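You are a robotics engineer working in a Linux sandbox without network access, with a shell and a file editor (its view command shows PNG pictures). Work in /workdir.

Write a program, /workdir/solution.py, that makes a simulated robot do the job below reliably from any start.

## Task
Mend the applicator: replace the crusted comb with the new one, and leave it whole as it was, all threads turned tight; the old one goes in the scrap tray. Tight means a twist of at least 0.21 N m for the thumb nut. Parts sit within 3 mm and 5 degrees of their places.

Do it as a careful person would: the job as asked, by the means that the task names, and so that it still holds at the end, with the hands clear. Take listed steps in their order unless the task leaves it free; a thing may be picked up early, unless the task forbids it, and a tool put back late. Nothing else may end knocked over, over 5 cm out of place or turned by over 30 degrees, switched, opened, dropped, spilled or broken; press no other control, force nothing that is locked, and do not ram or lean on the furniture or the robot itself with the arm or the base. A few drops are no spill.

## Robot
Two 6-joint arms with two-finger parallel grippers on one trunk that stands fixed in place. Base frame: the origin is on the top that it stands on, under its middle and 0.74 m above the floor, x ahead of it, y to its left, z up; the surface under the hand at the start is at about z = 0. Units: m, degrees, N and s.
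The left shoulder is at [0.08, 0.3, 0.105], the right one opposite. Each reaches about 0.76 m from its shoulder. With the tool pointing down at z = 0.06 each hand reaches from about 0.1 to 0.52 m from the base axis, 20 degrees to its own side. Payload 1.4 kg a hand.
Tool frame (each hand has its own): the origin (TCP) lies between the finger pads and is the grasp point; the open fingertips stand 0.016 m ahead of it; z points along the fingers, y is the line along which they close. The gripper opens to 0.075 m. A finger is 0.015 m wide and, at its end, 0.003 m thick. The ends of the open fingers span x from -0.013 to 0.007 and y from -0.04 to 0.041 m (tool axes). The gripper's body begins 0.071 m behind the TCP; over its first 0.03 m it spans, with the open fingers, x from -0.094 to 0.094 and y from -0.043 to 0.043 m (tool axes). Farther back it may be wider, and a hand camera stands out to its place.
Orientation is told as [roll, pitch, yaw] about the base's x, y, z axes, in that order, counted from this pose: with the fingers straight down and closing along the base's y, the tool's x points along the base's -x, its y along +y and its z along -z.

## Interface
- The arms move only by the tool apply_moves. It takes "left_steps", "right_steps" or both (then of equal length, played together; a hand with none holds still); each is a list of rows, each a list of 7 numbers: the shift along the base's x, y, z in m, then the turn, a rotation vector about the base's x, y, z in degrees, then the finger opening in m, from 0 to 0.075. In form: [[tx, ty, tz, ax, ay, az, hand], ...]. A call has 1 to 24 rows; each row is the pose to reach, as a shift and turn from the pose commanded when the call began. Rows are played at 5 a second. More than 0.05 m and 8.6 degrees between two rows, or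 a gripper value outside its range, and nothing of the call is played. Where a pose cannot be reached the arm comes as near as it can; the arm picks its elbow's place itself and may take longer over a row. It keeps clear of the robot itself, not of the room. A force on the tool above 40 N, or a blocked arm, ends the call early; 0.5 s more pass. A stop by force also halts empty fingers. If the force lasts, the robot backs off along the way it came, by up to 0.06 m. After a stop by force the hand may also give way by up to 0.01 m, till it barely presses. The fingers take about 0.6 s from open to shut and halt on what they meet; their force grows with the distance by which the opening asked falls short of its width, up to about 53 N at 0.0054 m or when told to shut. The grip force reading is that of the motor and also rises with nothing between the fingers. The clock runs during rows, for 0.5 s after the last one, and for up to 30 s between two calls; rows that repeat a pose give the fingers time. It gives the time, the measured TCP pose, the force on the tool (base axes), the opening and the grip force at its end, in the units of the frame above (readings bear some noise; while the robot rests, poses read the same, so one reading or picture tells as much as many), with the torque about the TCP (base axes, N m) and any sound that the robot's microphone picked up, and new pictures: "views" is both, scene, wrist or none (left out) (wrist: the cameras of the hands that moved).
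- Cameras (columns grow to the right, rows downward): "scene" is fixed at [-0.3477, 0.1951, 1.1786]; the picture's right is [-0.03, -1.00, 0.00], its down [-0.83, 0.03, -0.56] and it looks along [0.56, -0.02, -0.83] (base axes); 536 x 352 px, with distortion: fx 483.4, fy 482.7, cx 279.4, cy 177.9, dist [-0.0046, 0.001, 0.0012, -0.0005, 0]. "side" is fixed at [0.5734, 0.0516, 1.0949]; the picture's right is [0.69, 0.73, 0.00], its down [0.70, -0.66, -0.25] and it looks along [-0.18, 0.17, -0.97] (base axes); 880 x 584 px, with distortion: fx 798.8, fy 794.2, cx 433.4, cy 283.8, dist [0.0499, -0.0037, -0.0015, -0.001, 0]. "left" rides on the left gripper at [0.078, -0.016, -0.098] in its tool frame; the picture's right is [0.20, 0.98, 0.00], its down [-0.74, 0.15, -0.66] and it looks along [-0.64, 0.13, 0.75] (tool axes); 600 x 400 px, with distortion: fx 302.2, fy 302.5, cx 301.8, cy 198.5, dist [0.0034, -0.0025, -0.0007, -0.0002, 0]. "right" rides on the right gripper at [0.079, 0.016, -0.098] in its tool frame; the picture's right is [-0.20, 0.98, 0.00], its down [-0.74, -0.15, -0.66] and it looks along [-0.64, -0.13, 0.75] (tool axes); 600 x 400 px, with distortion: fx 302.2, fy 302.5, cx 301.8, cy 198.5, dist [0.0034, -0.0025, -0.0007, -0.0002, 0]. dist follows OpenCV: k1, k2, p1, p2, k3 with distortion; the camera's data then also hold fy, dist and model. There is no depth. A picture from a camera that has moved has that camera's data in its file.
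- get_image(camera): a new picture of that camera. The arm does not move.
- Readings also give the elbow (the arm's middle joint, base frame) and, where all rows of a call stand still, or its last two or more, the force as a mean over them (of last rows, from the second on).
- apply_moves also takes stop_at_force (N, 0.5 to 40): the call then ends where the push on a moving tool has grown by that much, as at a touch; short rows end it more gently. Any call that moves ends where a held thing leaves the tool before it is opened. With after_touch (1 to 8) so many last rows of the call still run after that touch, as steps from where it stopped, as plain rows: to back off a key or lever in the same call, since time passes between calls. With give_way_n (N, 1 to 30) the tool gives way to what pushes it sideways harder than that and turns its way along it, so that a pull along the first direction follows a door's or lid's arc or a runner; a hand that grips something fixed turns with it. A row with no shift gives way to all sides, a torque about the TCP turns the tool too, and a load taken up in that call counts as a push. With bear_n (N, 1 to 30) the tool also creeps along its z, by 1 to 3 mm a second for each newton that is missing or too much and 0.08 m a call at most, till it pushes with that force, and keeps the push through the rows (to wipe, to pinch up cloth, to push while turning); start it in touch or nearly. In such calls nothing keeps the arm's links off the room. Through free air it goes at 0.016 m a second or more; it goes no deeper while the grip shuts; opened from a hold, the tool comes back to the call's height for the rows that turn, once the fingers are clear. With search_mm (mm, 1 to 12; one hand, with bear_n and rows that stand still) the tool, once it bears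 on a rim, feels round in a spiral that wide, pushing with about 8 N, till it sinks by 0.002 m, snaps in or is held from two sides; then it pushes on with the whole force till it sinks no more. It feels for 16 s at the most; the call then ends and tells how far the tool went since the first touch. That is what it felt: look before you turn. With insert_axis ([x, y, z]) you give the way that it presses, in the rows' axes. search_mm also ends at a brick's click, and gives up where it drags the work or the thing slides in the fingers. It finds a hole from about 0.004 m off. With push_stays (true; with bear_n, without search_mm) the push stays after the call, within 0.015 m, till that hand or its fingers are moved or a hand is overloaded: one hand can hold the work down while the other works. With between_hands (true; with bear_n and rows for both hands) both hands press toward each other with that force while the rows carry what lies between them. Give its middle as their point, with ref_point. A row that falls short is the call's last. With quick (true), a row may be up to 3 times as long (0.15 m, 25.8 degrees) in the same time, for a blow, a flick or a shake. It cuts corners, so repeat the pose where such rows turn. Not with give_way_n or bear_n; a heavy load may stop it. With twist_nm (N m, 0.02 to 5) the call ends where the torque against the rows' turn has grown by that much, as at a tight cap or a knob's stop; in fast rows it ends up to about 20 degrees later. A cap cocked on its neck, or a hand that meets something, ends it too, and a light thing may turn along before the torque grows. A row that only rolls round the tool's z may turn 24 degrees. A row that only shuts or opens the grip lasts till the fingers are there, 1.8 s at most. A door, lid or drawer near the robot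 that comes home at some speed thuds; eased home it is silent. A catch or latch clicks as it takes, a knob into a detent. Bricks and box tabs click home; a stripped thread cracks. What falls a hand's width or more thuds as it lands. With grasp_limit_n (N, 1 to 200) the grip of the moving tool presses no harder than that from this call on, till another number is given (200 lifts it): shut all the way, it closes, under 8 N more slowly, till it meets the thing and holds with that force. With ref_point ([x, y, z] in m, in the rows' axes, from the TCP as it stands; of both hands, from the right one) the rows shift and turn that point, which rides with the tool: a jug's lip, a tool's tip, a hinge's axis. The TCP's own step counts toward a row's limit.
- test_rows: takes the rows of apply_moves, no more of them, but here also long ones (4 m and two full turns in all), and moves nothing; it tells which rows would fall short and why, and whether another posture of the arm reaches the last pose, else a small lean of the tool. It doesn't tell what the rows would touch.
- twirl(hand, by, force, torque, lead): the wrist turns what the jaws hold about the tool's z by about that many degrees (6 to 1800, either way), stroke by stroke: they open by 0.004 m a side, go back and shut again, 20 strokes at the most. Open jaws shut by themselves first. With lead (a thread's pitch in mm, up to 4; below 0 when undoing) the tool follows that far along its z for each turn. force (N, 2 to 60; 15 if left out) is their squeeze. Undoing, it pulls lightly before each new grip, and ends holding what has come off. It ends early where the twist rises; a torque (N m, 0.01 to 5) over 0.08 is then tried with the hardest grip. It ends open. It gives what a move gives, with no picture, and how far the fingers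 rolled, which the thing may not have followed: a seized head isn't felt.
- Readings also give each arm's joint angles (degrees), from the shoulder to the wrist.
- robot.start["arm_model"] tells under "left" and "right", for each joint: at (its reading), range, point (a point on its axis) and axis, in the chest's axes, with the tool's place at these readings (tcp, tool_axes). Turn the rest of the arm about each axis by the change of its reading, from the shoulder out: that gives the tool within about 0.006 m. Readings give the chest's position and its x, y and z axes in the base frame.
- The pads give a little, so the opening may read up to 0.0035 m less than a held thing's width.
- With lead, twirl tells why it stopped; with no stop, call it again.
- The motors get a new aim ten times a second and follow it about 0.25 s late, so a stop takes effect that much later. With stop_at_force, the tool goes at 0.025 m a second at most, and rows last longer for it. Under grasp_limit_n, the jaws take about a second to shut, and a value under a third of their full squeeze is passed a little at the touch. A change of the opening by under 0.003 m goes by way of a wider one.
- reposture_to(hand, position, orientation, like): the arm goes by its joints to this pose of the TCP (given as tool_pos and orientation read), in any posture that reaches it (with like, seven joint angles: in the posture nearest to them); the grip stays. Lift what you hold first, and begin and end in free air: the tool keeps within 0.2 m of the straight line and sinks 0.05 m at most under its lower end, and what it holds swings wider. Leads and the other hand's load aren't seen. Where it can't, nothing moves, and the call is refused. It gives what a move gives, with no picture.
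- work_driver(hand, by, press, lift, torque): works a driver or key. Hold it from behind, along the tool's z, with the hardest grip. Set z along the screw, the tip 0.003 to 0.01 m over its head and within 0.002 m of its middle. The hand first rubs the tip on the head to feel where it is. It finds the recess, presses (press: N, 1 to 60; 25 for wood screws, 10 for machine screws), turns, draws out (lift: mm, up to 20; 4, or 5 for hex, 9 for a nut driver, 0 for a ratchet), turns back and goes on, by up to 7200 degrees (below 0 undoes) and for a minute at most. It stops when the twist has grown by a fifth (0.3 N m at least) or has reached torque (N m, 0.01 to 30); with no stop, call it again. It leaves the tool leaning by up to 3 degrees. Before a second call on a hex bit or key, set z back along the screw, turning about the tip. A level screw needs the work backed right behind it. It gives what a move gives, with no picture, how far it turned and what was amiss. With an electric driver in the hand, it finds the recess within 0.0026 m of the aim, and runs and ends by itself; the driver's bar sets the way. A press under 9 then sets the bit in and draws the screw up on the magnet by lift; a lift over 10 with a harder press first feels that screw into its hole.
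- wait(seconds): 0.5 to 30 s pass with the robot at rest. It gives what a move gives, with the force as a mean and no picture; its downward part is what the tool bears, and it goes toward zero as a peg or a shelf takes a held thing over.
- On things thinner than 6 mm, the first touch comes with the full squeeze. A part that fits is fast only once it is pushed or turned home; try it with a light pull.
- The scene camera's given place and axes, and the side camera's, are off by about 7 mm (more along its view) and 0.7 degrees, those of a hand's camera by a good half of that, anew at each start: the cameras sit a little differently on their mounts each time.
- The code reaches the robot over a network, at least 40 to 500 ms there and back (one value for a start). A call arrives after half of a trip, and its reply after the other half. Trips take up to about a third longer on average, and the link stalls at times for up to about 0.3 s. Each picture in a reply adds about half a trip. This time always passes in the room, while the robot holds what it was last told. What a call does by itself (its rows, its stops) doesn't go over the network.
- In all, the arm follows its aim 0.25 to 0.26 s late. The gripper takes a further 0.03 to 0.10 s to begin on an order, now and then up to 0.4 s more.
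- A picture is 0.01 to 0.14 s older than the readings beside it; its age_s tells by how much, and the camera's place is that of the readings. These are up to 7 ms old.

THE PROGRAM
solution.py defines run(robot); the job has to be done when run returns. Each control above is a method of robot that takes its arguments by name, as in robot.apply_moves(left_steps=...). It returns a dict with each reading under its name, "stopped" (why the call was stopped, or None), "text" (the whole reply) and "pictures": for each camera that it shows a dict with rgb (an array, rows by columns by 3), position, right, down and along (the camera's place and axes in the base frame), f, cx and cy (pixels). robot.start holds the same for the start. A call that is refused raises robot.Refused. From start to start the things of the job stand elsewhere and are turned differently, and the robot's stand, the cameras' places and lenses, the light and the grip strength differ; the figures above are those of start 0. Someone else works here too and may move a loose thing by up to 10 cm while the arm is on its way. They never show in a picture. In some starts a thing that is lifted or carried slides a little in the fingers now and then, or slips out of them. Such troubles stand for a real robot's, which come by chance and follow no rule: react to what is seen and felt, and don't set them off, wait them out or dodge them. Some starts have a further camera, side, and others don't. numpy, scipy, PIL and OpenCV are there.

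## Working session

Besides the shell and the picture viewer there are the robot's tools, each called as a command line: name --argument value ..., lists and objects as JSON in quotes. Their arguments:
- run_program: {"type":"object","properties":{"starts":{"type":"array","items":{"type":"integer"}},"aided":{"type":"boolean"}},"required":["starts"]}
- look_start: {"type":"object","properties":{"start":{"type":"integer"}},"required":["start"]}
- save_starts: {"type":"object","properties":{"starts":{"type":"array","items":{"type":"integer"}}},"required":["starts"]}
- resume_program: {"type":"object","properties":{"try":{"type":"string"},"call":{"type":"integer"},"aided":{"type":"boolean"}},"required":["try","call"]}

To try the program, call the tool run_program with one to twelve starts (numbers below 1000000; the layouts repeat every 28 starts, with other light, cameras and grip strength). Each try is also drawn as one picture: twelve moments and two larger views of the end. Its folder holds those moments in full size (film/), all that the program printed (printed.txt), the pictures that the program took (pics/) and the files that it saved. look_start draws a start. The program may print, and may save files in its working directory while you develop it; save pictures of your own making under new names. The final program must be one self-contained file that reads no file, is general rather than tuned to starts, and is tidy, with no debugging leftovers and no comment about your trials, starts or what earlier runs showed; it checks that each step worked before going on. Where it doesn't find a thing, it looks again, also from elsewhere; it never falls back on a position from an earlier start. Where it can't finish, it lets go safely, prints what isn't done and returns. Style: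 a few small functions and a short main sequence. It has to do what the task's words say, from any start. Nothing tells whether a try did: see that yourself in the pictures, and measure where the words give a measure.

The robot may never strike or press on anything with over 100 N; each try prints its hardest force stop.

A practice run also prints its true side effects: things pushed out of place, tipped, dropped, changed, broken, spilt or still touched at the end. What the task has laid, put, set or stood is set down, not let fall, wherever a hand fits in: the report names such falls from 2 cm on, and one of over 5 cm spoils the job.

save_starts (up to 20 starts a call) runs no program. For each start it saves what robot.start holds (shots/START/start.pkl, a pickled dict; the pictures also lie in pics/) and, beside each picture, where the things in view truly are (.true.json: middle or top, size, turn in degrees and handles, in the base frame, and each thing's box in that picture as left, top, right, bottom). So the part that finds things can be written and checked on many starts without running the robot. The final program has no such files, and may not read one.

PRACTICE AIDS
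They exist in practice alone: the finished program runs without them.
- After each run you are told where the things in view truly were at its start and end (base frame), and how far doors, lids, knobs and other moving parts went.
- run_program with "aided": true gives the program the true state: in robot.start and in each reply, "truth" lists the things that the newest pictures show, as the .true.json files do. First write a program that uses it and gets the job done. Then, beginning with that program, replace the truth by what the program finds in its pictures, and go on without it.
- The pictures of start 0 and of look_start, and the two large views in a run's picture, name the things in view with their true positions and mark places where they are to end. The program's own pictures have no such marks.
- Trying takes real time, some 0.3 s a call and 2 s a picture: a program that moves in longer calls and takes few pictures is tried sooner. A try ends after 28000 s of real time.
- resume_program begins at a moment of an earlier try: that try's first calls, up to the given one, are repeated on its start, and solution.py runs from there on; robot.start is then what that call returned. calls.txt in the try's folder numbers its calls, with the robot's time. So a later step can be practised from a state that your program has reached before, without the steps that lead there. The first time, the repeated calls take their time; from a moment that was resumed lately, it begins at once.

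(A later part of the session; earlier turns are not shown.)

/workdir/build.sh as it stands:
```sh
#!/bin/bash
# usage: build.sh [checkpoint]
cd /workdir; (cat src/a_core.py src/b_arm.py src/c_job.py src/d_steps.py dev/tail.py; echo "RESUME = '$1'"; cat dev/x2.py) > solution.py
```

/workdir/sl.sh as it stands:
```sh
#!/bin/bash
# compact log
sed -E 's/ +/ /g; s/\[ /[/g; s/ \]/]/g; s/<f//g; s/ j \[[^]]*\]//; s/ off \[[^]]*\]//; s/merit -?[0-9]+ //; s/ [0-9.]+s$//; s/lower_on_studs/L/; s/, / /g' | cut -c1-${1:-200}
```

View /workdir/tmp/m1.png

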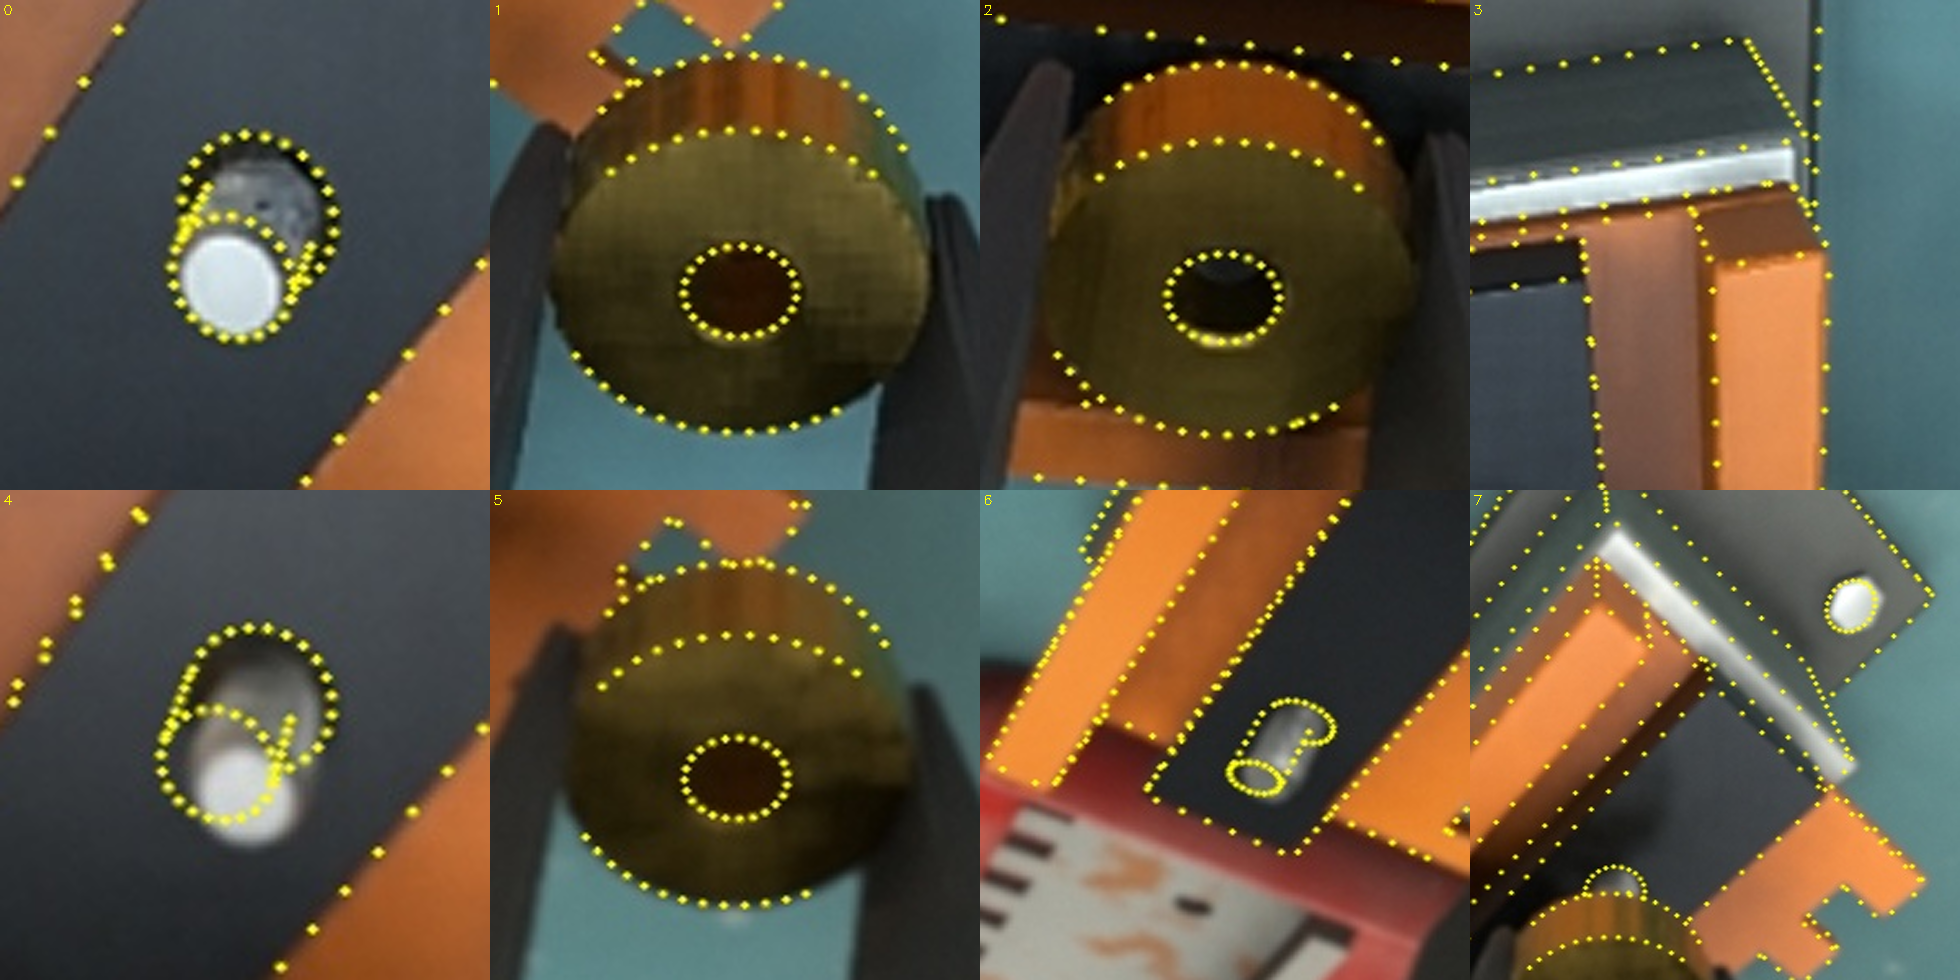

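```bash
cd /workdir && wc -l src/* dev/* build.sh sl.sh && cat src/a_core.py
```

```text
  383 src/a_core.py
  150 src/b_arm.py
  154 src/c_job.py
  216 src/d_steps.py
   19 dev/a1.py
   14 dev/a2.py
   11 dev/a3.py
   60 dev/a4.py
   17 dev/a5.py
   39 dev/a6.py
    8 dev/a7.py
   20 dev/a8.py
   28 dev/b0.py
   21 dev/b1.py
   14 dev/b2.py
   38 dev/base0.py
   15 dev/e1.py
    5 dev/e2.py
   20 dev/e3.py
   60 dev/exp0.py
   25 dev/fake.py
   72 dev/tail.py
  154 dev/vis0.py
    4 dev/x1.py
   25 dev/x2.py
    3 build.sh
    3 sl.sh
 1578 total
"""Mend the applicator: nuts and bar off, crusted comb into the tray, new comb, bar and nuts on.

Things are spotted by their colour, then placed exactly by fitting their edges in a hand camera's
picture. The same fit learns how far the arm and its camera lie from what the readings say.
Lengths are in mm and angles in degrees; poses are 4x4 matrices.
"""
from itertools import accumulate, chain, product

import cv2
import numpy as np
from numpy.linalg import inv, norm
from scipy.spatial.transform import Rotation

RANDOM = np.random.default_rng(0)


class Failed(Exception):
    """A step did not work."""


# ---------------------------------------------------------------- poses

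def pose(shift=(0, 0, 0), turn=(0, 0, 0)):
    """Poses from shifts and rotation vectors."""
    shift, turn = np.broadcast_arrays(np.asarray(shift, float), np.radians(turn))
    T = np.zeros(shift.shape[:-1] + (4, 4))
    T[..., :3, :3] = Rotation.from_rotvec(turn.reshape(-1, 3).copy()).as_matrix().reshape(*turn.shape, 3)
    T[..., :3, 3], T[..., 3, 3] = shift, 1
    return T


def flat(x=0, y=0, z=0, yaw=0):
    """Level poses."""
    x, y, z, yaw = np.broadcast_arrays(x, y, z, yaw)
    return pose(np.stack([x, y, z], -1), yaw[..., None] * [0, 0, 1])


def yaw_of(T):
    return np.degrees(np.arctan2(T[..., 1, 0], T[..., 0, 0]))


def gap(a, b):
    """The shift and the turn that take pose b to pose a."""
    shift, R = (a - b)[..., :3, 3], a[..., :3, :3] @ b[..., :3, :3].swapaxes(-1, -2)
    turn = Rotation.from_matrix(R.reshape(-1, 3, 3)).as_rotvec().reshape(shift.shape)
    return np.concatenate([shift, np.degrees(turn)], -1)


def moved(T, points):
    return points @ T[..., :3, :3].swapaxes(-1, -2) + T[..., None, :3, 3]


def grid(*axes):
    return np.array(list(product(*axes)), float)


DOWN = pose(turn=(0, 180, 0))


# ---------------------------------------------------------------- shapes

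def line(a, b, spacing=4):
    """Samples of an edge: rows of point and direction."""
    along = np.subtract(b, a)
    count = max(1, round(norm(along) / spacing))
    return np.c_[a + np.outer((np.arange(count) + .5) / count, along), np.tile(along / norm(along), (count, 1))]


def ring(x, y, z, radius):
    a = np.linspace(0, 2 * np.pi, int(12 + 2.5 * radius), endpoint=False)
    return np.c_[x + radius * np.cos(a), y + radius * np.sin(a), z + 0 * a, -np.sin(a), np.cos(a), 0 * a]


def patch(x, y0, y1, z):
    return grid(np.linspace(-x, x, 9), np.linspace(y0, y1, 4), [z])


def border(x, y0, y1, z):
    return np.r_[grid(np.linspace(-x, x, 9), (y0, y1), [z]), grid((-x, x), np.linspace(y0, y1, 7)[1:-1], [z])]


class Shape:
    """Boxes (two corners), upright rods (x, y, foot, top, radius), further edges, and colour marks."""

    def __init__(self, boxes=(), rods=(), edges=(), marks=(), creased=True):
        self.boxes, self.rods, self.marks = np.reshape(boxes, (-1, 2, 3)).astype(float), rods, marks
        self.edges = np.vstack([np.zeros((0, 6)), *edges, *(self.box_edges() if creased else ())])
        self.blocks = np.reshape([*self.boxes, *([(x - r, y - r, a), (x + r, y + r, b)] for x, y, a, b, r in rods)],
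                                 (-1, 2, 3))

    def box_edges(self):
        """Those edges of the boxes that are creases of the whole shape."""
        for box, axis, i, j in product(self.boxes, range(3), range(2), range(2)):
            samples = line(*(box[np.roll([k, i, j], axis), range(3)] for k in range(2)))
            around = (samples[:, None, :3] + np.roll(grid([.01], (-.1, .1), (-.1, .1)), axis, 1))[:, :, None]
            filled = ((around > self.boxes[:, 0]) & (around < self.boxes[:, 1])).all(-1).any(-1)
            yield samples[filled.sum(1) % 2 == 1]

    def outline(self, eye):
        edges = [self.edges]
        for x, y, foot, top, r in self.rods:
            edges += [ring(x, y, foot, r), ring(x, y, top, r)]
            way = complex(eye[0] - x, eye[1] - y)
            for sign in (-1, 1):
                side = complex(x, y) + r * np.exp(1j * (np.angle(way) + sign * np.arccos(r / max(r, abs(way)))))
                edges.append(line((side.real, side.imag, foot), (side.real, side.imag, top), 2))
        return np.vstack(edges)

    def hides(self, points, eye, skin=.15):
        ray, hidden = eye - points + 1e-9, np.zeros(len(points), bool)
        for low, high in self.boxes:
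            a, b = (low + skin - points) / ray, (high - skin - points) / ray
            hidden |= np.minimum(a, b).max(1).clip(0) < np.maximum(a, b).min(1).clip(None, 1)
        for x, y, foot, top, r in self.rods:
            enter, leave = np.sort(([[foot + skin], [top - skin]] - points[:, 2]) / ray[:, 2], 0).clip(0)
            start, way = points[:, :2] - (x, y), ray[:, :2]
            nearest = np.clip(-(start * way).sum(1) / (way * way).sum(1), enter, leave)
            hidden |= (enter < leave) & (norm(start + nearest[:, None] * way, axis=1) < r - skin)
        return hidden

    def distance(self, points):
        outside = abs(points[..., None, :] - self.blocks.mean(1)) - np.ptp(self.blocks, axis=1) / 2
        return (norm(outside.clip(0), axis=-1) + outside.max(-1).clip(None, 0)).min(-1)


# Every origin is at the foot, midway between the holes; x runs along the part, y toward the comb's rib.
STUDS, STUD_TOP, PITCH = (-70, 70), 84, 1.25
COMB_SEAT, BAR_SEAT, NUT_SEAT, THREAD_END = 55, 60, 72, 79.5
BODY = Shape(
    boxes=[((-135, -30, 0), (135, 44.3, 7.6)), ((-109.4, -21.6, 7.6), (109.4, 35.4, 54.8))],
    rods=[(x, 0, COMB_SEAT, STUD_TOP, 3.7) for x in STUDS],
    edges=[ring(x, y, 11.5, 4.7) for x in (-123, 123) for y in (-17.5, 31.5)],
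    marks=[('brass', .5, np.r_[ring(-70, 0, 88, 9), ring(70, 0, 88, 9)][::4, :3]),
           ('brass', .1, grid((-4, 4), (48, 58), [32])), ('dark', .2, patch(45, -6, 6, 72)),
           ('table', -.8, patch(118, -26, 32, 30)), ('table', .3, border(160, -70, 70, 25)),
           ('brass', -.6, grid((-100, -40, -20, 20, 40, 100), (-12, 12), [88]))])
FITTING = Shape(rods=[(0, 0, 45, 65, 10)])
COMB = Shape(
    boxes=[((-105, -35, 0), (105, 34, 4.8)), ((-105, 24, 0), (105, 34, 21.5)),
           *(((x - 5, -46, 0), (x + 5, -34, 4.8)) for x in range(-100, 101, 20))],
    edges=[ring(x, 0, 4.8, 5) for x in STUDS],
    marks=[('own', .8, patch(100, -32, 30, 7)), ('own', -.8, border(114, -52, 44, 10)),
           ('table', .2, border(120, -60, 55, 8))])
BAR = Shape(
    boxes=[((-105, -13, 0), (105, 13, 12))], edges=[ring(x, 0, 12, 5) for x in STUDS],
    marks=[('own', .7, patch(100, -9, 9, 8)), ('own', -.6, border(114, -24, 24, 6)),
           ('table', .3, border(118, -28, 28, 6))])
NUT = Shape(
    rods=[(0, 0, 7, 18, 14.6)], edges=[ring(0, 0, 18, 4.4)],
    marks=[('own', .8, ring(0, 0, 14, 10)[::2, :3]), ('own', -.8, ring(0, 0, 12, 22)[::4, :3]),
           ('table', .2, ring(0, 0, 10, 27)[::5, :3])])
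TRAY_FLOOR = 4
TRAY = Shape(
    boxes=[((-135, -70, 0), (135, 70, TRAY_FLOOR)), *(((-135, y, 0), (135, y + 3, 30)) for y in (-70, 67)),
           *(((x, -70, 0), (x + 3, 70, 30)) for x in (-135, 132))],
    edges=[line(*(np.array(ends) * (sign, sign, 1))) for sign in (-1, 1) for z in (1, 29.5)
           for ends in ([(-120, 70, z), (120, 70, z)], [(135, -55, z), (135, 55, z)])], creased=False,
    marks=[('own', .9, patch(126, -62, 62, 17)), ('own', -.8, border(146, -82, 82, 17)),
           ('table', -.8, patch(126, -62, 62, 17)), ('table', .1, border(160, -95, 95, 15))])
BOARD = pose((0, -96, 2), (62, 0, 0))
DRAWINGS = np.vstack([line(*ends, 14)[:, :3] for ends in (
    ((-38, 228, 0), (30, 212, 0)), ((-38, 217, 0), (30, 201, 0)), ((-42, 86, 0), (26, 68, 0)),
    ((95, 75, 0), (165, 75, 0)), ((95, 53, 0), (165, 53, 0)))])
LEAFLET = Shape(
    boxes=[((-210, z * .53 - 96, z), (210, 96 - z * .2, z + 27)) for z in range(0, 265, 27)],
    marks=[('orange', .4, moved(BOARD, DRAWINGS)), ('own', .2, moved(BOARD, patch(170, 40, 260, 0))),
           ('own', .4, moved(BOARD, border(202, 8, 289, 0))), ('own', -.3, moved(BOARD, border(220, -10, 307, 0))),
           ('table', -.8, moved(BOARD, patch(202, 8, 289, 0))), ('table', .2, moved(BOARD, patch(200, -25, -8, 0)))])

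# The outlines of the left hand's shut fingers as its camera sees them, in tool axes; the right hand mirrors them.
FINGERS = (np.array([[-10.04, -24.54, -61.67], [5.73, -24.86, -61.41], [5.77, -24.79, -53.61], [5.64, -7.29, -11.48],
                     [5.34, -2.39, 16.81], [2.98, -.1, 18.62], [-11.94, .36, 9.53], [-55.28, -2.36, -39.51]]),
           np.array([[-46.23, 2.16, -29.42], [-7.05, .11, 14.83], [4.61, .43, 16.3], [5.97, 2.64, 15.68],
                     [6.12, 7.32, -11.58], [5.68, 23.18, -48.25], [4.21, 24.9, -67.68]]))


# ---------------------------------------------------------------- pictures

# Bounds on log(red / green), log(blue / green) and log(green / the table's green).
COLOURS = {'table': ((-9, -.19), (-.25, .25), (-9, 9)), 'orange': ((.3, 9), (-9, -.24), (-.7, 9)),
           'red': ((.3, 9), (-.25, .3), (-9, 9)), 'brass': ((-.12, .33), (-9, -.18), (-9, 9)),
           'white': ((-.17, .15), (-.2, .15), (.15, 9)), 'dark': ((-.19, .15), (-.15, .2), (-9, -.05)),
           'grey': ((-.17, .35), (-.35, .12), (-.25, .5))}


class View:
    """An undistorted picture with its camera's pose, its colours and its gradients."""

    def __init__(self, picture):
        self.pose = pose(1000 * np.array(picture['position']))
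        self.pose[:3, :3] = np.transpose([picture['right'], picture['down'], picture['along']])
        self.focal = np.array([picture['f'], picture.get('fy', picture['f'])])
        self.centre = np.array([picture['cx'], picture['cy']])
        lens = np.vstack([np.c_[np.diag(self.focal), self.centre], [0, 0, 1]])
        rgb = cv2.undistort(np.float32(picture['rgb']), lens, np.array(picture.get('dist', [0] * 5), float))
        smooth = cv2.GaussianBlur(16 * np.sqrt(rgb + 10), (0, 0), .8)
        self.gradients = [cv2.Sobel(smooth, cv2.CV_32F, *order) / 8 for order in ((1, 0), (0, 1))]
        red, green, blue = cv2.split(2 * np.log(smooth))
        tones = red - green, blue - green, green - np.median(green[red - green <= max(-.2, (red - green).min())])
        self.colours = {name: np.prod([(np.minimum(tone - low, high - tone) / .1 + .5).clip(0, 1)
                                       for tone, (low, high) in zip(tones, bounds)], 0)
                        for name, bounds in COLOURS.items()}
        self.open = np.pad(np.ones(np.subtract(red.shape, 6), np.uint8), 3)

    def pixels(self, points):
        return points[..., :2] / points[..., 2:].clip(1) * self.focal + self.centre

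    def index(self, pixels):
        rows, columns = self.open.shape
        return (pixels[..., 1] + .5).clip(0, rows - 1).astype(int), (pixels[..., 0] + .5).clip(0, columns - 1).astype(int)

    def colour_at(self, colour, points):
        at = self.index(self.pixels(moved(inv(self.pose), points)))
        return self.colours[colour][at] * self.open[at]

    def likeness(self, thing, poses):
        """How well the colours agree with the thing lying at each of these poses: about 1 at best."""
        return sum(weight * self.colour_at(thing.colour if colour == 'own' else colour, moved(poses, points)).mean(-1)
                   for colour, weight, points in thing.shape.marks)

    def spot(self, thing, allowed):
        """The likeness and the pose of the thing's likeliest place on the table."""
        colour, _, points = thing.shape.marks[0]
        cells = np.mgrid[-50:900:4., -650:750:4., :1].reshape(3, -1).T + [0, 0, points[:, 2].mean()]
        cells = cells[self.colour_at(thing.colour if colour == 'own' else colour, cells) > .5]
        cells = cells[allowed(cells)]
        if not len(cells):
            return 0, None
        yaws = RANDOM.uniform(-180, 180, 6000)
        offsets = moved(flat(yaw=yaws), RANDOM.choice(points, 6000)[:, None])[:, 0]
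        tries = np.c_[(RANDOM.choice(cells, 6000) - offsets) * [1, 1, 0], yaws]
        tries = tries[np.argsort(-self.likeness(thing, flat(*tries.T)))[:40]]
        for spread in (14, 10, 7, 4, 2):
            near = tries[:, None] + RANDOM.normal(0, spread, (40, 40, 4)) * [1, 1, 0, .6]
            near[:, 0], near[:, 1] = tries, tries + [0, 0, 0, 180]
            scores = self.likeness(thing, flat(*np.moveaxis(near, -1, 0)))
            tries = near[range(40), scores.argmax(1)]
        return scores.max(), flat(*tries[scores.max(1).argmax()])

    def edge_strength(self, pixels, normals):
        """How sharply the colour changes across these normals (one for each row of pixels)."""
        gx, gy = (cv2.remap(g, np.float32(pixels), None, cv2.INTER_LINEAR) for g in self.gradients)
        nx, ny = np.float32(normals).T[..., None, None]
        return (norm(gx * nx + gy * ny, axis=-1) - norm(gx * ny - gy * nx, axis=-1)).clip(0) * self.open[self.index(pixels)]

    def nearest_edges(self, pixels, normals, reach):
        """How far along each normal the likeliest edge lies, and how clear it is."""
        steps = np.arange(-reach, reach + .01, .25)
        strength = self.edge_strength(pixels[:, None] + steps[:, None] * normals[:, None], normals)
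        strength = cv2.GaussianBlur(strength, (9, 1), 1.5)
        peaks = strength[:, 1:-1] * (strength[:, 1:-1] >= strength[:, :-2]) * (strength[:, 1:-1] > strength[:, 2:])
        best = (peaks / (peaks + 4) * np.exp(-1.4 * (steps[1:-1] / reach) ** 2)).argmax(1)
        peak = peaks[range(len(best)), best]
        return steps[1:-1][best], peak ** 2 / (peak ** 2 + 9)


# ---------------------------------------------------------------- what is known

class Belief:
    """Corrections to all poses, six numbers for each, with their joint covariance."""

    def __init__(self):
        self.mean, self.cov = np.zeros(0), np.zeros((0, 0))

    def add(self, doubt):
        self.mean, self.cov = np.pad(self.mean, (0, 6)), np.pad(self.cov, (0, 6))
        slot = slice(len(self.mean) - 6, len(self.mean))
        self.loosen(slot, doubt)
        return slot

    def loosen(self, slot, doubt):
        self.cov[slot, slot] += np.diag(np.square(doubt) + np.full(6, 1e-6))

    def forget(self, slot, doubt):
        self.mean[slot] = self.cov[slot] = self.cov[:, slot] = 0
        self.loosen(slot, doubt)


class Thing:
    """A shape at an uncertain pose, on the table (no parent), on another thing, or in a hand."""

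    def __init__(self, belief, name, shape=None, colour=None):
        self.belief, self.name, self.shape, self.colour = belief, name, shape, colour
        self.slot, self.parent, self.rest = belief.add(0), None, None

    def put(self, parent, rest, doubt):
        self.parent, self.rest = parent, rest
        self.belief.forget(self.slot, doubt)
        return self

    def local(self, state=None):
        own = (self.belief.mean if state is None else state)[..., self.slot]
        return self.rest @ pose(own[..., :3], own[..., 3:])

    def pose(self, state=None):
        return self.parent.pose(state) @ self.local(state) if self.parent else self.local(state)


class EdgeFit:
    """Fits the edges of some things to a hand camera's picture, within what the belief allows."""
    NOISE = 2.

    def __init__(self, view, camera, things, blockers):
        self.view, self.camera, self.things, self.blockers = view, camera, things, blockers
        self.belief = camera.belief
        self.prior = inv(self.belief.cov)

    def visible(self, state):
        camera, edges = self.camera.pose(state), []
        blockers = [(other.shape, inv(other.pose(state)) @ camera) for other in self.blockers]
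        for thing in self.things:
            T = inv(camera) @ thing.pose(state)
            outline = thing.shape.outline(inv(T)[:3, 3])
            points = moved(T, outline[:, :3])
            shown = (points[:, 2] > 20) & (self.view.open[self.view.index(self.view.pixels(points))] > 0)
            for shape, eye in blockers:
                shown &= ~shape.hides(moved(eye, points), eye[:3, 3])
            edges.append(outline[shown])
        return edges

    def project(self, edges, states, along=0.):
        to_camera = inv(self.camera.pose(states))
        return np.concatenate([self.view.pixels(moved(to_camera @ thing.pose(states), e[:, :3] + along * e[:, 3:]))
                               for thing, e in zip(self.things, edges)], -2)

    def normals(self, edges, state):
        tangents = self.project(edges, state, .1) - self.project(edges, state)
        return tangents[:, ::-1] * [-1, 1] / (norm(tangents, axis=1, keepdims=True) + 1e-12)

    def guesses(self, count=8):
        """The believed state, and the best of many drawn around it."""
        mean, root = self.belief.mean, np.linalg.cholesky(self.belief.cov)
        edges = self.visible(mean)
        edges = [e[::1 + sum(map(len, edges)) // 250] for e in edges]
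        if sum(map(len, edges)) < 12:
            return [mean]
        normals = self.normals(edges, mean)

        def scores(draws):
            strength = self.view.edge_strength(self.project(edges, mean + draws @ root.T).swapaxes(0, 1), normals)
            return (strength / (strength + 4)).mean(0)
        draws = RANDOM.normal(0, RANDOM.uniform(.1, 1.8, (5000, 1)), (5000, len(mean)))
        spread = self.project(edges, mean + draws[:50] @ root.T).std(0).mean()
        if spread < 2:
            return [mean]
        draws = draws[:int(60 * spread ** 2)]
        draws = draws[np.argsort(-scores(draws))[:3 * count]]
        for pixels in (4, 2):
            near = draws[:, None] + RANDOM.normal(0, min(.5, pixels / spread), (len(draws), 40, len(mean)))
            near[:, 0] = draws
            score = scores(near.reshape(-1, len(mean))).reshape(len(draws), -1)
            draws = near[range(len(draws)), score.argmax(1)]
        return [mean, *(mean + draws[np.argsort(-score.max(1))[:min(count, int(spread / 2))]] @ root.T)]

    def refine(self, state):
        """An iterated Kalman update from this guess: its merit, the share of edges met, mean and covariance."""
        for reach in (7, 5, 3, 2, 2):
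            edges = self.visible(state)
            if sum(map(len, edges)) < 12:
                return -np.inf, 0, None, None
            normals = self.normals(edges, state)
            pixels = self.project(edges, state + 1e-3 * np.eye(len(state) + 1, len(state), -1))
            slopes = ((pixels[1:] - pixels[0]) * normals).sum(-1).T / 1e-3
            offsets, clearness = self.view.nearest_edges(pixels[0], normals, reach)
            misses = offsets
            for _ in range(4):
                weights = clearness / (1 + (4 * misses / reach) ** 2) / self.NOISE ** 2
                information = self.prior + slopes.T * weights @ slopes
                step = np.linalg.solve(information, slopes.T @ (weights * offsets) + self.prior @ (self.belief.mean - state))
                misses = offsets - slopes @ step
            state = state + step
        met, change = clearness * np.exp(-misses ** 2), state - self.belief.mean
        return (met - .3).sum() - change @ self.prior @ change / 2, met.mean(), state, inv(information)

    def best(self):
        return max(map(self.refine, self.guesses()), key=lambda fit: fit[0])

    def apply(self, least=.42):
        """Takes the best fit into the belief if it meets at least this share of the edges."""
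        _, share, mean, cov = self.best()
        if share >= least:
            self.belief.mean, self.belief.cov = mean, (cov + cov.T) / 2
        return share >= least
```

```bash
cd /workdir && cat src/b_arm.py
```

```text
# ---------------------------------------------------------------- arms

WIDE = 75


class Arm:
    """One arm. It truly stands where its joints, each off by an unknown angle, put it, give or take some slop."""
    JOINTS = [0, 1, 3, 4, 5, 6]

    def __init__(self, robot, side, belief):
        self.robot, self.side, self.belief, self.held, self.opening = robot, side, belief, None, WIDE
        self.mirror = np.array([1, 1 if side == 'left' else -1, 1])
        model, chest = robot.start['arm_model'][side], pose(1000 * np.array(robot.start['chest position']))
        chest[:3, :3] = np.transpose(robot.start['chest axes'])
        self.home, limits, pivots, axes = (np.array(model[k])[self.JOINTS] for k in ('at', 'range', 'point', 'axis'))
        self.low, self.high = limits[:, 0] + [3, 3, 20, 1, 3, 6], limits[:, 1] - [3, 3, 10, 1, 3, 6]
        self.pivots, self.axes = moved(chest, 1000 * pivots), axes @ chest[:3, :3].T
        self.tool = chest @ pose(1000 * np.array(model['tcp']),
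                                 Rotation.from_matrix(np.transpose(model['tool_axes'])).as_rotvec(degrees=True))
        self.levers = np.radians(np.cross(self.axes, self.tool[:3, 3] - self.pivots))
        self.offsets, self.slop = belief.add([.4, .7, .7, 2.5, 2.5, 2.5]), belief.add([3, 3, 4, .5, .5, .5])
        self.note(robot.start)
        self.aim = self.seen_at = self.read
        self.camera = Thing(belief, 'camera').put(self, inv(self.read) @ View(robot.start['pictures'][side]).pose,
                                                  [2.5, 2.5, 5, .3, .3, .3])
        outline = [line(a, b, 2) for finger in self.fingers(WIDE) for a, b in zip(finger, finger[1:])]
        self.jaws = Thing(belief, 'fingers', Shape(edges=outline)).put(self, pose(), 0)

    def note(self, reply):
        self.reply, self.width = reply, 1000 * reply[self.side + '_opening']
        turn = Rotation.from_euler('xyz', reply[self.side + '_orientation'], degrees=True).as_rotvec(degrees=True)
        self.read = pose(1000 * np.array(reply[self.side + '_tool_pos']), turn) @ DOWN
        self.q = np.array(reply[self.side + '_joint angles'])[self.JOINTS]
        slopes = self.slopes(self.q)
        self.q += np.linalg.solve(slopes @ slopes.T + .1 * np.eye(6), slopes @ gap(self.read, self.reading(self.q)))

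    def links(self, q):
        turns = pose(self.pivots, self.axes * (q - self.home)[..., None]) @ pose(-self.pivots)
        return np.stack(list(accumulate(np.moveaxis(turns, -3, 0), np.matmul)), -3)

    def reading(self, q):
        return self.links(q)[..., -1, :, :] @ self.tool

    def slopes(self, q):
        links = self.links(q)
        axes = (links[..., :3, :3] @ self.axes[..., None])[..., 0]
        levers = (links[..., -1:, :, :] @ self.tool)[..., :3, 3] - moved(links, self.pivots[:, None])[..., 0, :]
        return np.concatenate([np.radians(np.cross(axes, levers)), axes], -1)

    def pose(self, state=None, q=None):
        """The tool's true pose."""
        state = self.belief.mean if state is None else state
        offsets, slop = state[..., self.offsets], state[..., self.slop]
        tool = self.reading((self.q if q is None else q) + offsets)
        return pose(slop[..., :3] - offsets @ self.levers) @ tool @ pose(turn=slop[..., 3:])

    def solve(self, goals):
        """Joint angles for these true poses. Where one is out of reach, the tool leans to get there."""
        def bearing(T):
            return np.degrees(np.arctan2(T[..., 1, 3] - self.pivots[0, 1], T[..., 0, 3] - self.pivots[0, 0]))
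        swing = bearing(goals) - bearing(self.tool)
        q = np.zeros(swing.shape + (6,)) + self.home
        q[..., 0] += swing * self.axes[0, 2]
        q[..., 5] = (q[..., 5] + (yaw_of(goals) - yaw_of(self.tool) - swing) * np.sign(self.axes[5, 2]) + 180) % 360 - 180
        weights = np.array([1, 1, 1, .4, .4, 3])
        for _ in range(14):
            q = q.clip(self.low, self.high)
            slopes, miss = self.slopes(q) * weights, gap(goals, self.pose(q=q)) * weights
            for _ in range(3):
                step = np.linalg.solve(slopes @ slopes.swapaxes(-1, -2) + .01 * np.eye(6), slopes @ miss[..., None])[..., 0]
                slopes = slopes * ~((q <= self.low) & (step < 0) | (q >= self.high) & (step > 0))[..., None]
            q = q + step / (abs(step).max(-1, keepdims=True) / 20).clip(1)
        return q.clip(self.low, self.high)

    def fingers(self, opening):
        return [(finger + [0, sign * opening / 2, 0]) * self.mirror for finger, sign in zip(FINGERS, (-1, 1))]

    def spheres(self, q, opening):
        """Centres and radii of spheres that cover the arm beyond its shoulder, the hand and what it holds."""
        pivots = moved(self.links(q), self.pivots[:, None])[..., 0, :]
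        limbs = np.stack([np.interp([1.6, 2, 2.3, 2.6, 3, 4, 5], range(6), row) for row in np.eye(6)], 1) @ pivots
        hand = [(78, -16 * self.mirror[1], -105, 28), *grid((-70, -20), (-42, 0, 42), [-98], [30]),
                *((x, sign * (opening / 2 + y), z, r) for sign in (-1, 1)
                  for x, y, z, r in ((-2, 0, 9, 9), (-12, 0, -15, 16), (-25, 6, -45, 26)))]
        if self.held:
            hand += [(*point, 1) for point in moved(self.held.local(), self.held.shape.outline((0, 0, 999))[::16, :3])]
        hand = np.array(hand)
        return np.concatenate([limbs, moved(self.pose(q=q), hand[:, :3])], -2), np.r_[[42] * 7, hand[:, 3]]

    def view(self, picture=None):
        """A picture from the hand's camera, with the hand itself masked out."""
        view = View(picture or self.robot.get_image(camera=self.side)['pictures'][self.side])
        way, self.seen_at = gap(self.read, self.seen_at), self.read
        self.belief.loosen(self.slop, (.5 + norm(way) / 120) * np.array([1, 1, 1, .25, .25, .25]))
        if self.width > WIDE - 1:
            EdgeFit(view, self.camera, [self.jaws], []).apply()
        hand = np.zeros_like(view.open)
        hand[int(.79 * len(hand)):] = 1
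        for finger in self.fingers(self.width):
            cv2.fillPoly(hand, [np.int32(view.pixels(moved(inv(self.camera.local()), finger)))], 1)
        view.open[cv2.dilate(hand, np.ones((11, 11))) > 0] = 0
        view.pose = self.camera.pose()
        return view

    def play(self, aims, openings=None, **limits):
        """Goes through these poses, given as they will be read. False if that ended early."""
        openings = np.broadcast_to(self.opening if openings is None else openings, len(aims))
        for part in np.array_split(np.arange(len(aims)), -(-len(aims) // 24)):
            rows = np.c_[gap(np.array(aims)[part], self.aim), openings[part]] / [1000, 1000, 1000, 1, 1, 1, 1000]
            self.note(self.robot.apply_moves(**{self.side + '_steps': rows.tolist()}, **limits))
            self.aim, self.opening = aims[part[-1]], openings[part[-1]]
            if self.reply['stopped'] or any(key.startswith(self.side + ' hand') for key in self.reply):
                self.aim = self.read
                return False
        return True

    def follow(self, path, pace=30, opening=None):
        """Goes along a path of joint angles, by about this many mm a row."""
        fine = np.stack([np.interp(np.linspace(0, len(path) - 1, 600), range(len(path)), q) for q in np.transpose(path)], 1)
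        aims = self.reading(fine)
        lag = np.linspace(gap(self.aim, aims[0]), 0, len(aims))
        aims[:, :3, :3], aims[:, :3, 3] = (pose(turn=lag[:, 3:]) @ aims)[:, :3, :3], aims[:, :3, 3] + lag[:, :3]
        steps = gap(aims[1:], aims[:-1])
        rows = np.cumsum(np.maximum(norm(steps[:, :3], axis=1) / pace, norm(steps[:, 3:], axis=1) / 7.5) + 1e-9)
        ends = np.linspace(0, rows[-1], int(rows[-1]) + 2)[1:]
        return self.play(aims[1 + np.searchsorted(rows, ends).clip(None, len(rows) - 1)], opening)

    def slide(self, goal, pace=15, opening=None):
        """Goes straight to a true pose."""
        start = self.pose()
        way = np.linspace(0, gap(goal, start), 5)[1:]
        poses = pose(start[:3, 3] + way[:, :3], way[:, 3:]) @ pose(-start[:3, 3]) @ start
        return self.follow([self.q, *self.solve(poses)], pace, opening)

    def settle(self, goal, within=1., axes=(1, 1, 1, 1, 1, 1)):
        """Goes to a true pose, and makes up for what friction and load leave over."""
        self.slide(goal)
        for _ in range(5):
            miss = gap(self.read, self.reading(self.solve(goal))) * axes
            if norm(miss * [1, 1, .5, .5, .5, 1]) < within:
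                return True
            miss = .6 * miss.clip(-4, 4)
            self.aim = pose(self.aim[:3, 3] + miss[:3], miss[3:]) @ pose(-self.aim[:3, 3]) @ self.aim
            self.slide(goal)
        return False

    def grip(self, opening):
        self.play([self.aim], opening)
```

```bash
cd /workdir && cat src/c_job.py
```

```text
# ---------------------------------------------------------------- the bench

# How unsure a pose is, along and about the thing's own axes.
SPOTTED, LAID, SEATED, IN_HAND = [9, 9, .2, .2, .2, 6], [4, 4, .2, .2, .2, 3], [1, 1, .2, .2, .1, .6], [3, 1, 3, 1.5, 3, 1]
GRIPS = {COMB: (29, 25, 10), BAR: (0, 20, 26), NUT: (0, 23, 29.5)}  # y and z of the grasp, and the width there


class Bench:
    """The things and the arms: finding, looking, and getting about without touching anything."""

    def __init__(self, robot):
        self.robot, belief = robot, Belief()
        self.arms = [Arm(robot, side, belief) for side in ('left', 'right')]
        self.body, self.fitting = Thing(belief, 'applicator', BODY), Thing(belief, 'fitting', FITTING)
        self.old, self.new = Thing(belief, 'crusted comb', COMB, 'grey'), Thing(belief, 'new comb', COMB, 'orange')
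        self.bar = Thing(belief, 'clamp bar', BAR, 'dark')
        self.nuts = [Thing(belief, name, NUT, 'brass') for name in ('first nut', 'second nut')]
        self.tray, self.leaflet = Thing(belief, 'scrap tray', TRAY, 'red'), Thing(belief, 'leaflet', LEAFLET, 'white')
        feet = [[(x - a, y - b, 0), (x + a, y + b, top)] for x, y, _ in (arm.pivots[0] for arm in self.arms)
                for a, b, top in ((38, 102, 8), (42, 42, 150))]
        self.stand = Thing(belief, 'robot', Shape(feet, [(0, 0, 0, 45, 48), (-10, 0, 45, 900, 36)])).put(None, pose(), 0)
        self.things = [self.body, self.fitting, self.old, self.new, self.bar, *self.nuts, self.tray, self.leaflet, self.stand]
        self.frames = {arm: arm.view(robot.start['pictures'][arm.side]) for arm in self.arms}
        self.fixed = [name for name in robot.start['pictures'] if name not in ('left', 'right')]
        self.views = [View(robot.start['pictures'][name]) for name in self.fixed]

    def standing(self, *but):
        return [t for t in self.things if t.rest is not None and t.parent not in self.arms and t not in but]

    def assembly(self):
        return [t for t in self.standing() if self.body in (t, t.parent)]

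    def group(self, thing):
        return self.assembly() if thing in self.assembly() else [thing]

    def distance(self, points, *but):
        return np.min([t.shape.distance(moved(inv(t.pose()), points)) for t in self.standing(*but)], 0)

    def clearance(self, arm, q, opening, *but):
        centres, radii = arm.spheres(q, opening)
        other = self.arms[self.arms[0] is arm]
        others, their_radii = other.spheres(other.q, other.opening)
        between = (norm(centres[..., None, :] - others, axis=-1) - their_radii).min(-1)
        return (np.minimum(self.distance(centres, *but), between - 15) - radii).min(-1)

    def effort(self, arm, goals, opening, *but):
        """How awkward these tool poses are for the arm; infinite where it cannot take them."""
        q = arm.solve(goals)
        reached, effort = abs(gap(goals, arm.pose(q=q))).max(-1) < .5, np.full(goals.shape[:-2], np.inf)
        if reached.any():
            room, slack = self.clearance(arm, q[reached], opening, *but), np.minimum(q - arm.low, arm.high - q)[reached]
            effort[reached] = np.where(room > 3, (30 - room).clip(0) + 8 * (1 - slack / [9, 9, 15, 3, 9, 15]).clip(0).sum(-1), np.inf)
        return effort + 60 * (arm is not self.arms[0])

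    def travel(self, arm, goal, opening=None):
        """Goes to these joint angles by a way that keeps clear of everything."""
        shares = np.linspace(0, 1, 25)[:, None]
        bends = np.sin(np.pi * shares ** [.5, 1, 2])
        best, widest = np.zeros((1, 3, 6)), max(arm.width, opening or 0)
        for spread in (0, 14, 8, 5, 3):
            tries = np.r_[best, best + RANDOM.normal(0, spread, (30 * (spread > 0), 3, 6)) * [.4, 1, 1, .5, .1, .4]]
            paths = (arm.q + shares * (goal - arm.q) + bends @ tries).clip(np.minimum(arm.low, arm.q), np.maximum(arm.high, arm.q))
            centres, radii = arm.spheres(paths, widest)
            room = np.minimum(self.clearance(arm, paths, widest), (centres[..., 2] - radii).min(-1))
            length = norm(np.diff(centres, axis=1), axis=-1).max(-1)
            pick = (length * (1 + ((30 - room[:, 1:]).clip(0) / 8) ** 3)).sum(1).argmin()
            best, room = tries[[pick]], room[pick]
            if room.min() > min(25, room[0] - 1, room[-1] - 1):
                break
        if room.min() < min(3, room[0] - 3):
            raise Failed('there is no clear way for the arm')
        if not arm.follow(paths[pick], opening=opening):
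            raise Failed('the arm was stopped on its way')

    def sees(self, arm, view, things):
        blockers = self.standing(self.leaflet, self.stand) + [arm.held] * bool(arm.held)
        return EdgeFit(view, arm.camera, things, blockers)

    def look(self, arm, thing=None):
        """Measures what the hand holds, and the thing. False if the thing is not where it was."""
        view = arm.view()
        if arm.held:
            arm.held.put(arm, arm.held.local(), IN_HAND)
            if not self.holds(arm, arm.held) or not self.sees(arm, view, [arm.held]).apply():
                raise Failed(f'the {arm.held.name} does not sit in the hand')
        return not thing or self.sees(arm, view, self.group(thing)).apply()

    @staticmethod
    def holds(arm, thing):
        return -4 < arm.width - GRIPS[thing.shape][2] < 2.5

    def viewpoint(self, thing):
        """The arm and the joint angles that show most of the thing."""
        place, choices = thing.pose(), []
        for arm in self.arms:
            back, height, yaw = grid((0, .15, .3), (135, 175), range(0, 360, 20)).T
            x, y = (place[:2, 3] + back[:, None] * (arm.pivots[0, :2] - place[:2, 3])).T
            q = arm.solve(flat(x, y, height, yaw + RANDOM.uniform(0, 20)) @ DOWN)
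            points = moved(inv(arm.pose(q=q) @ arm.camera.local()) @ place, thing.shape.marks[-1][2])
            frame = self.frames[arm]
            merit = (frame.open[frame.index(frame.pixels(points))].mean(1) - points[..., 2].mean(1) / 600
                     - (25 - self.clearance(arm, q, WIDE)).clip(0) / 15 - .6 * (arm is not self.arms[0]))
            choices.append((merit.max(), arm, q[merit.argmax()]))
        return max(choices, key=lambda choice: choice[0])[1:]

    def sightings(self, thing, views, least):
        found = [view.spot(thing, lambda points: self.distance(points, *self.group(thing), self.tray) > 5) for view in views]
        return [place for likeness, place in sorted(found, key=lambda pair: -pair[0]) if likeness > least]

    def surveys(self):
        """Fresh pictures, each time with the arm somewhere else."""
        arm = self.arms[0]
        for bearing, reach, yaw in ((40, 230, -40), (-25, 220, -25), (-55, 250, -55), (15, 220, 15), (0, 300, -90)):
            stand = flat(*arm.pivots[0, :2], yaw=bearing * arm.mirror[1]) @ flat(reach, 0, 230, (yaw - bearing) * arm.mirror[1])
            self.travel(arm, arm.solve(stand @ DOWN), WIDE)
            views = [arm.view(), *(View(self.robot.get_image(camera=name)['pictures'][name]) for name in self.fixed)]
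            self.views += views
            yield views

    def recognise(self, arm, thing):
        """Looks for the thing from where the hand is, either way round."""
        view = arm.view()
        for place in self.sightings(thing, [view], .3):
            def merit(rest):
                return self.sees(arm, view, self.group(thing.put(None, rest, SPOTTED))).best()[0]
            thing.put(None, max((place, place @ flat(yaw=180)), key=merit), SPOTTED)
            return self.sees(arm, view, self.group(thing)).apply()
        return False

    def find(self, thing, views=()):
        """Spots the thing from afar and makes sure of it from close by."""
        for batch in chain([views], self.surveys()):
            for place in self.sightings(thing, batch, .35)[:2]:
                arm, q = self.viewpoint(thing.put(None, place, SPOTTED))
                self.travel(arm, q, WIDE)
                if self.recognise(arm, thing):
                    return
        raise Failed(f'the {thing.name} was not found')

    def survey(self):
        """Finds the leaflet, which is only in the way, then the applicator, the new comb and the tray."""
        next(self.surveys())
        for thing in (self.leaflet, self.body):
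            for place in self.sightings(thing, self.views, .5)[:1]:
                thing.put(None, place, SPOTTED)
        self.fitting.put(self.body, pose((0, 0, 30), (-90, 0, 0)), [.2, .5, .5, 0, 0, 0])
        self.old.put(self.body, flat(z=COMB_SEAT), SEATED)
        self.bar.put(self.body, flat(z=BAR_SEAT), SEATED)
        for nut, x in zip(self.nuts, STUDS):
            nut.put(self.body, flat(x, 0, NUT_SEAT), .2)
        for thing in (self.tray, self.body, self.new):
            self.find(thing, self.views)
```

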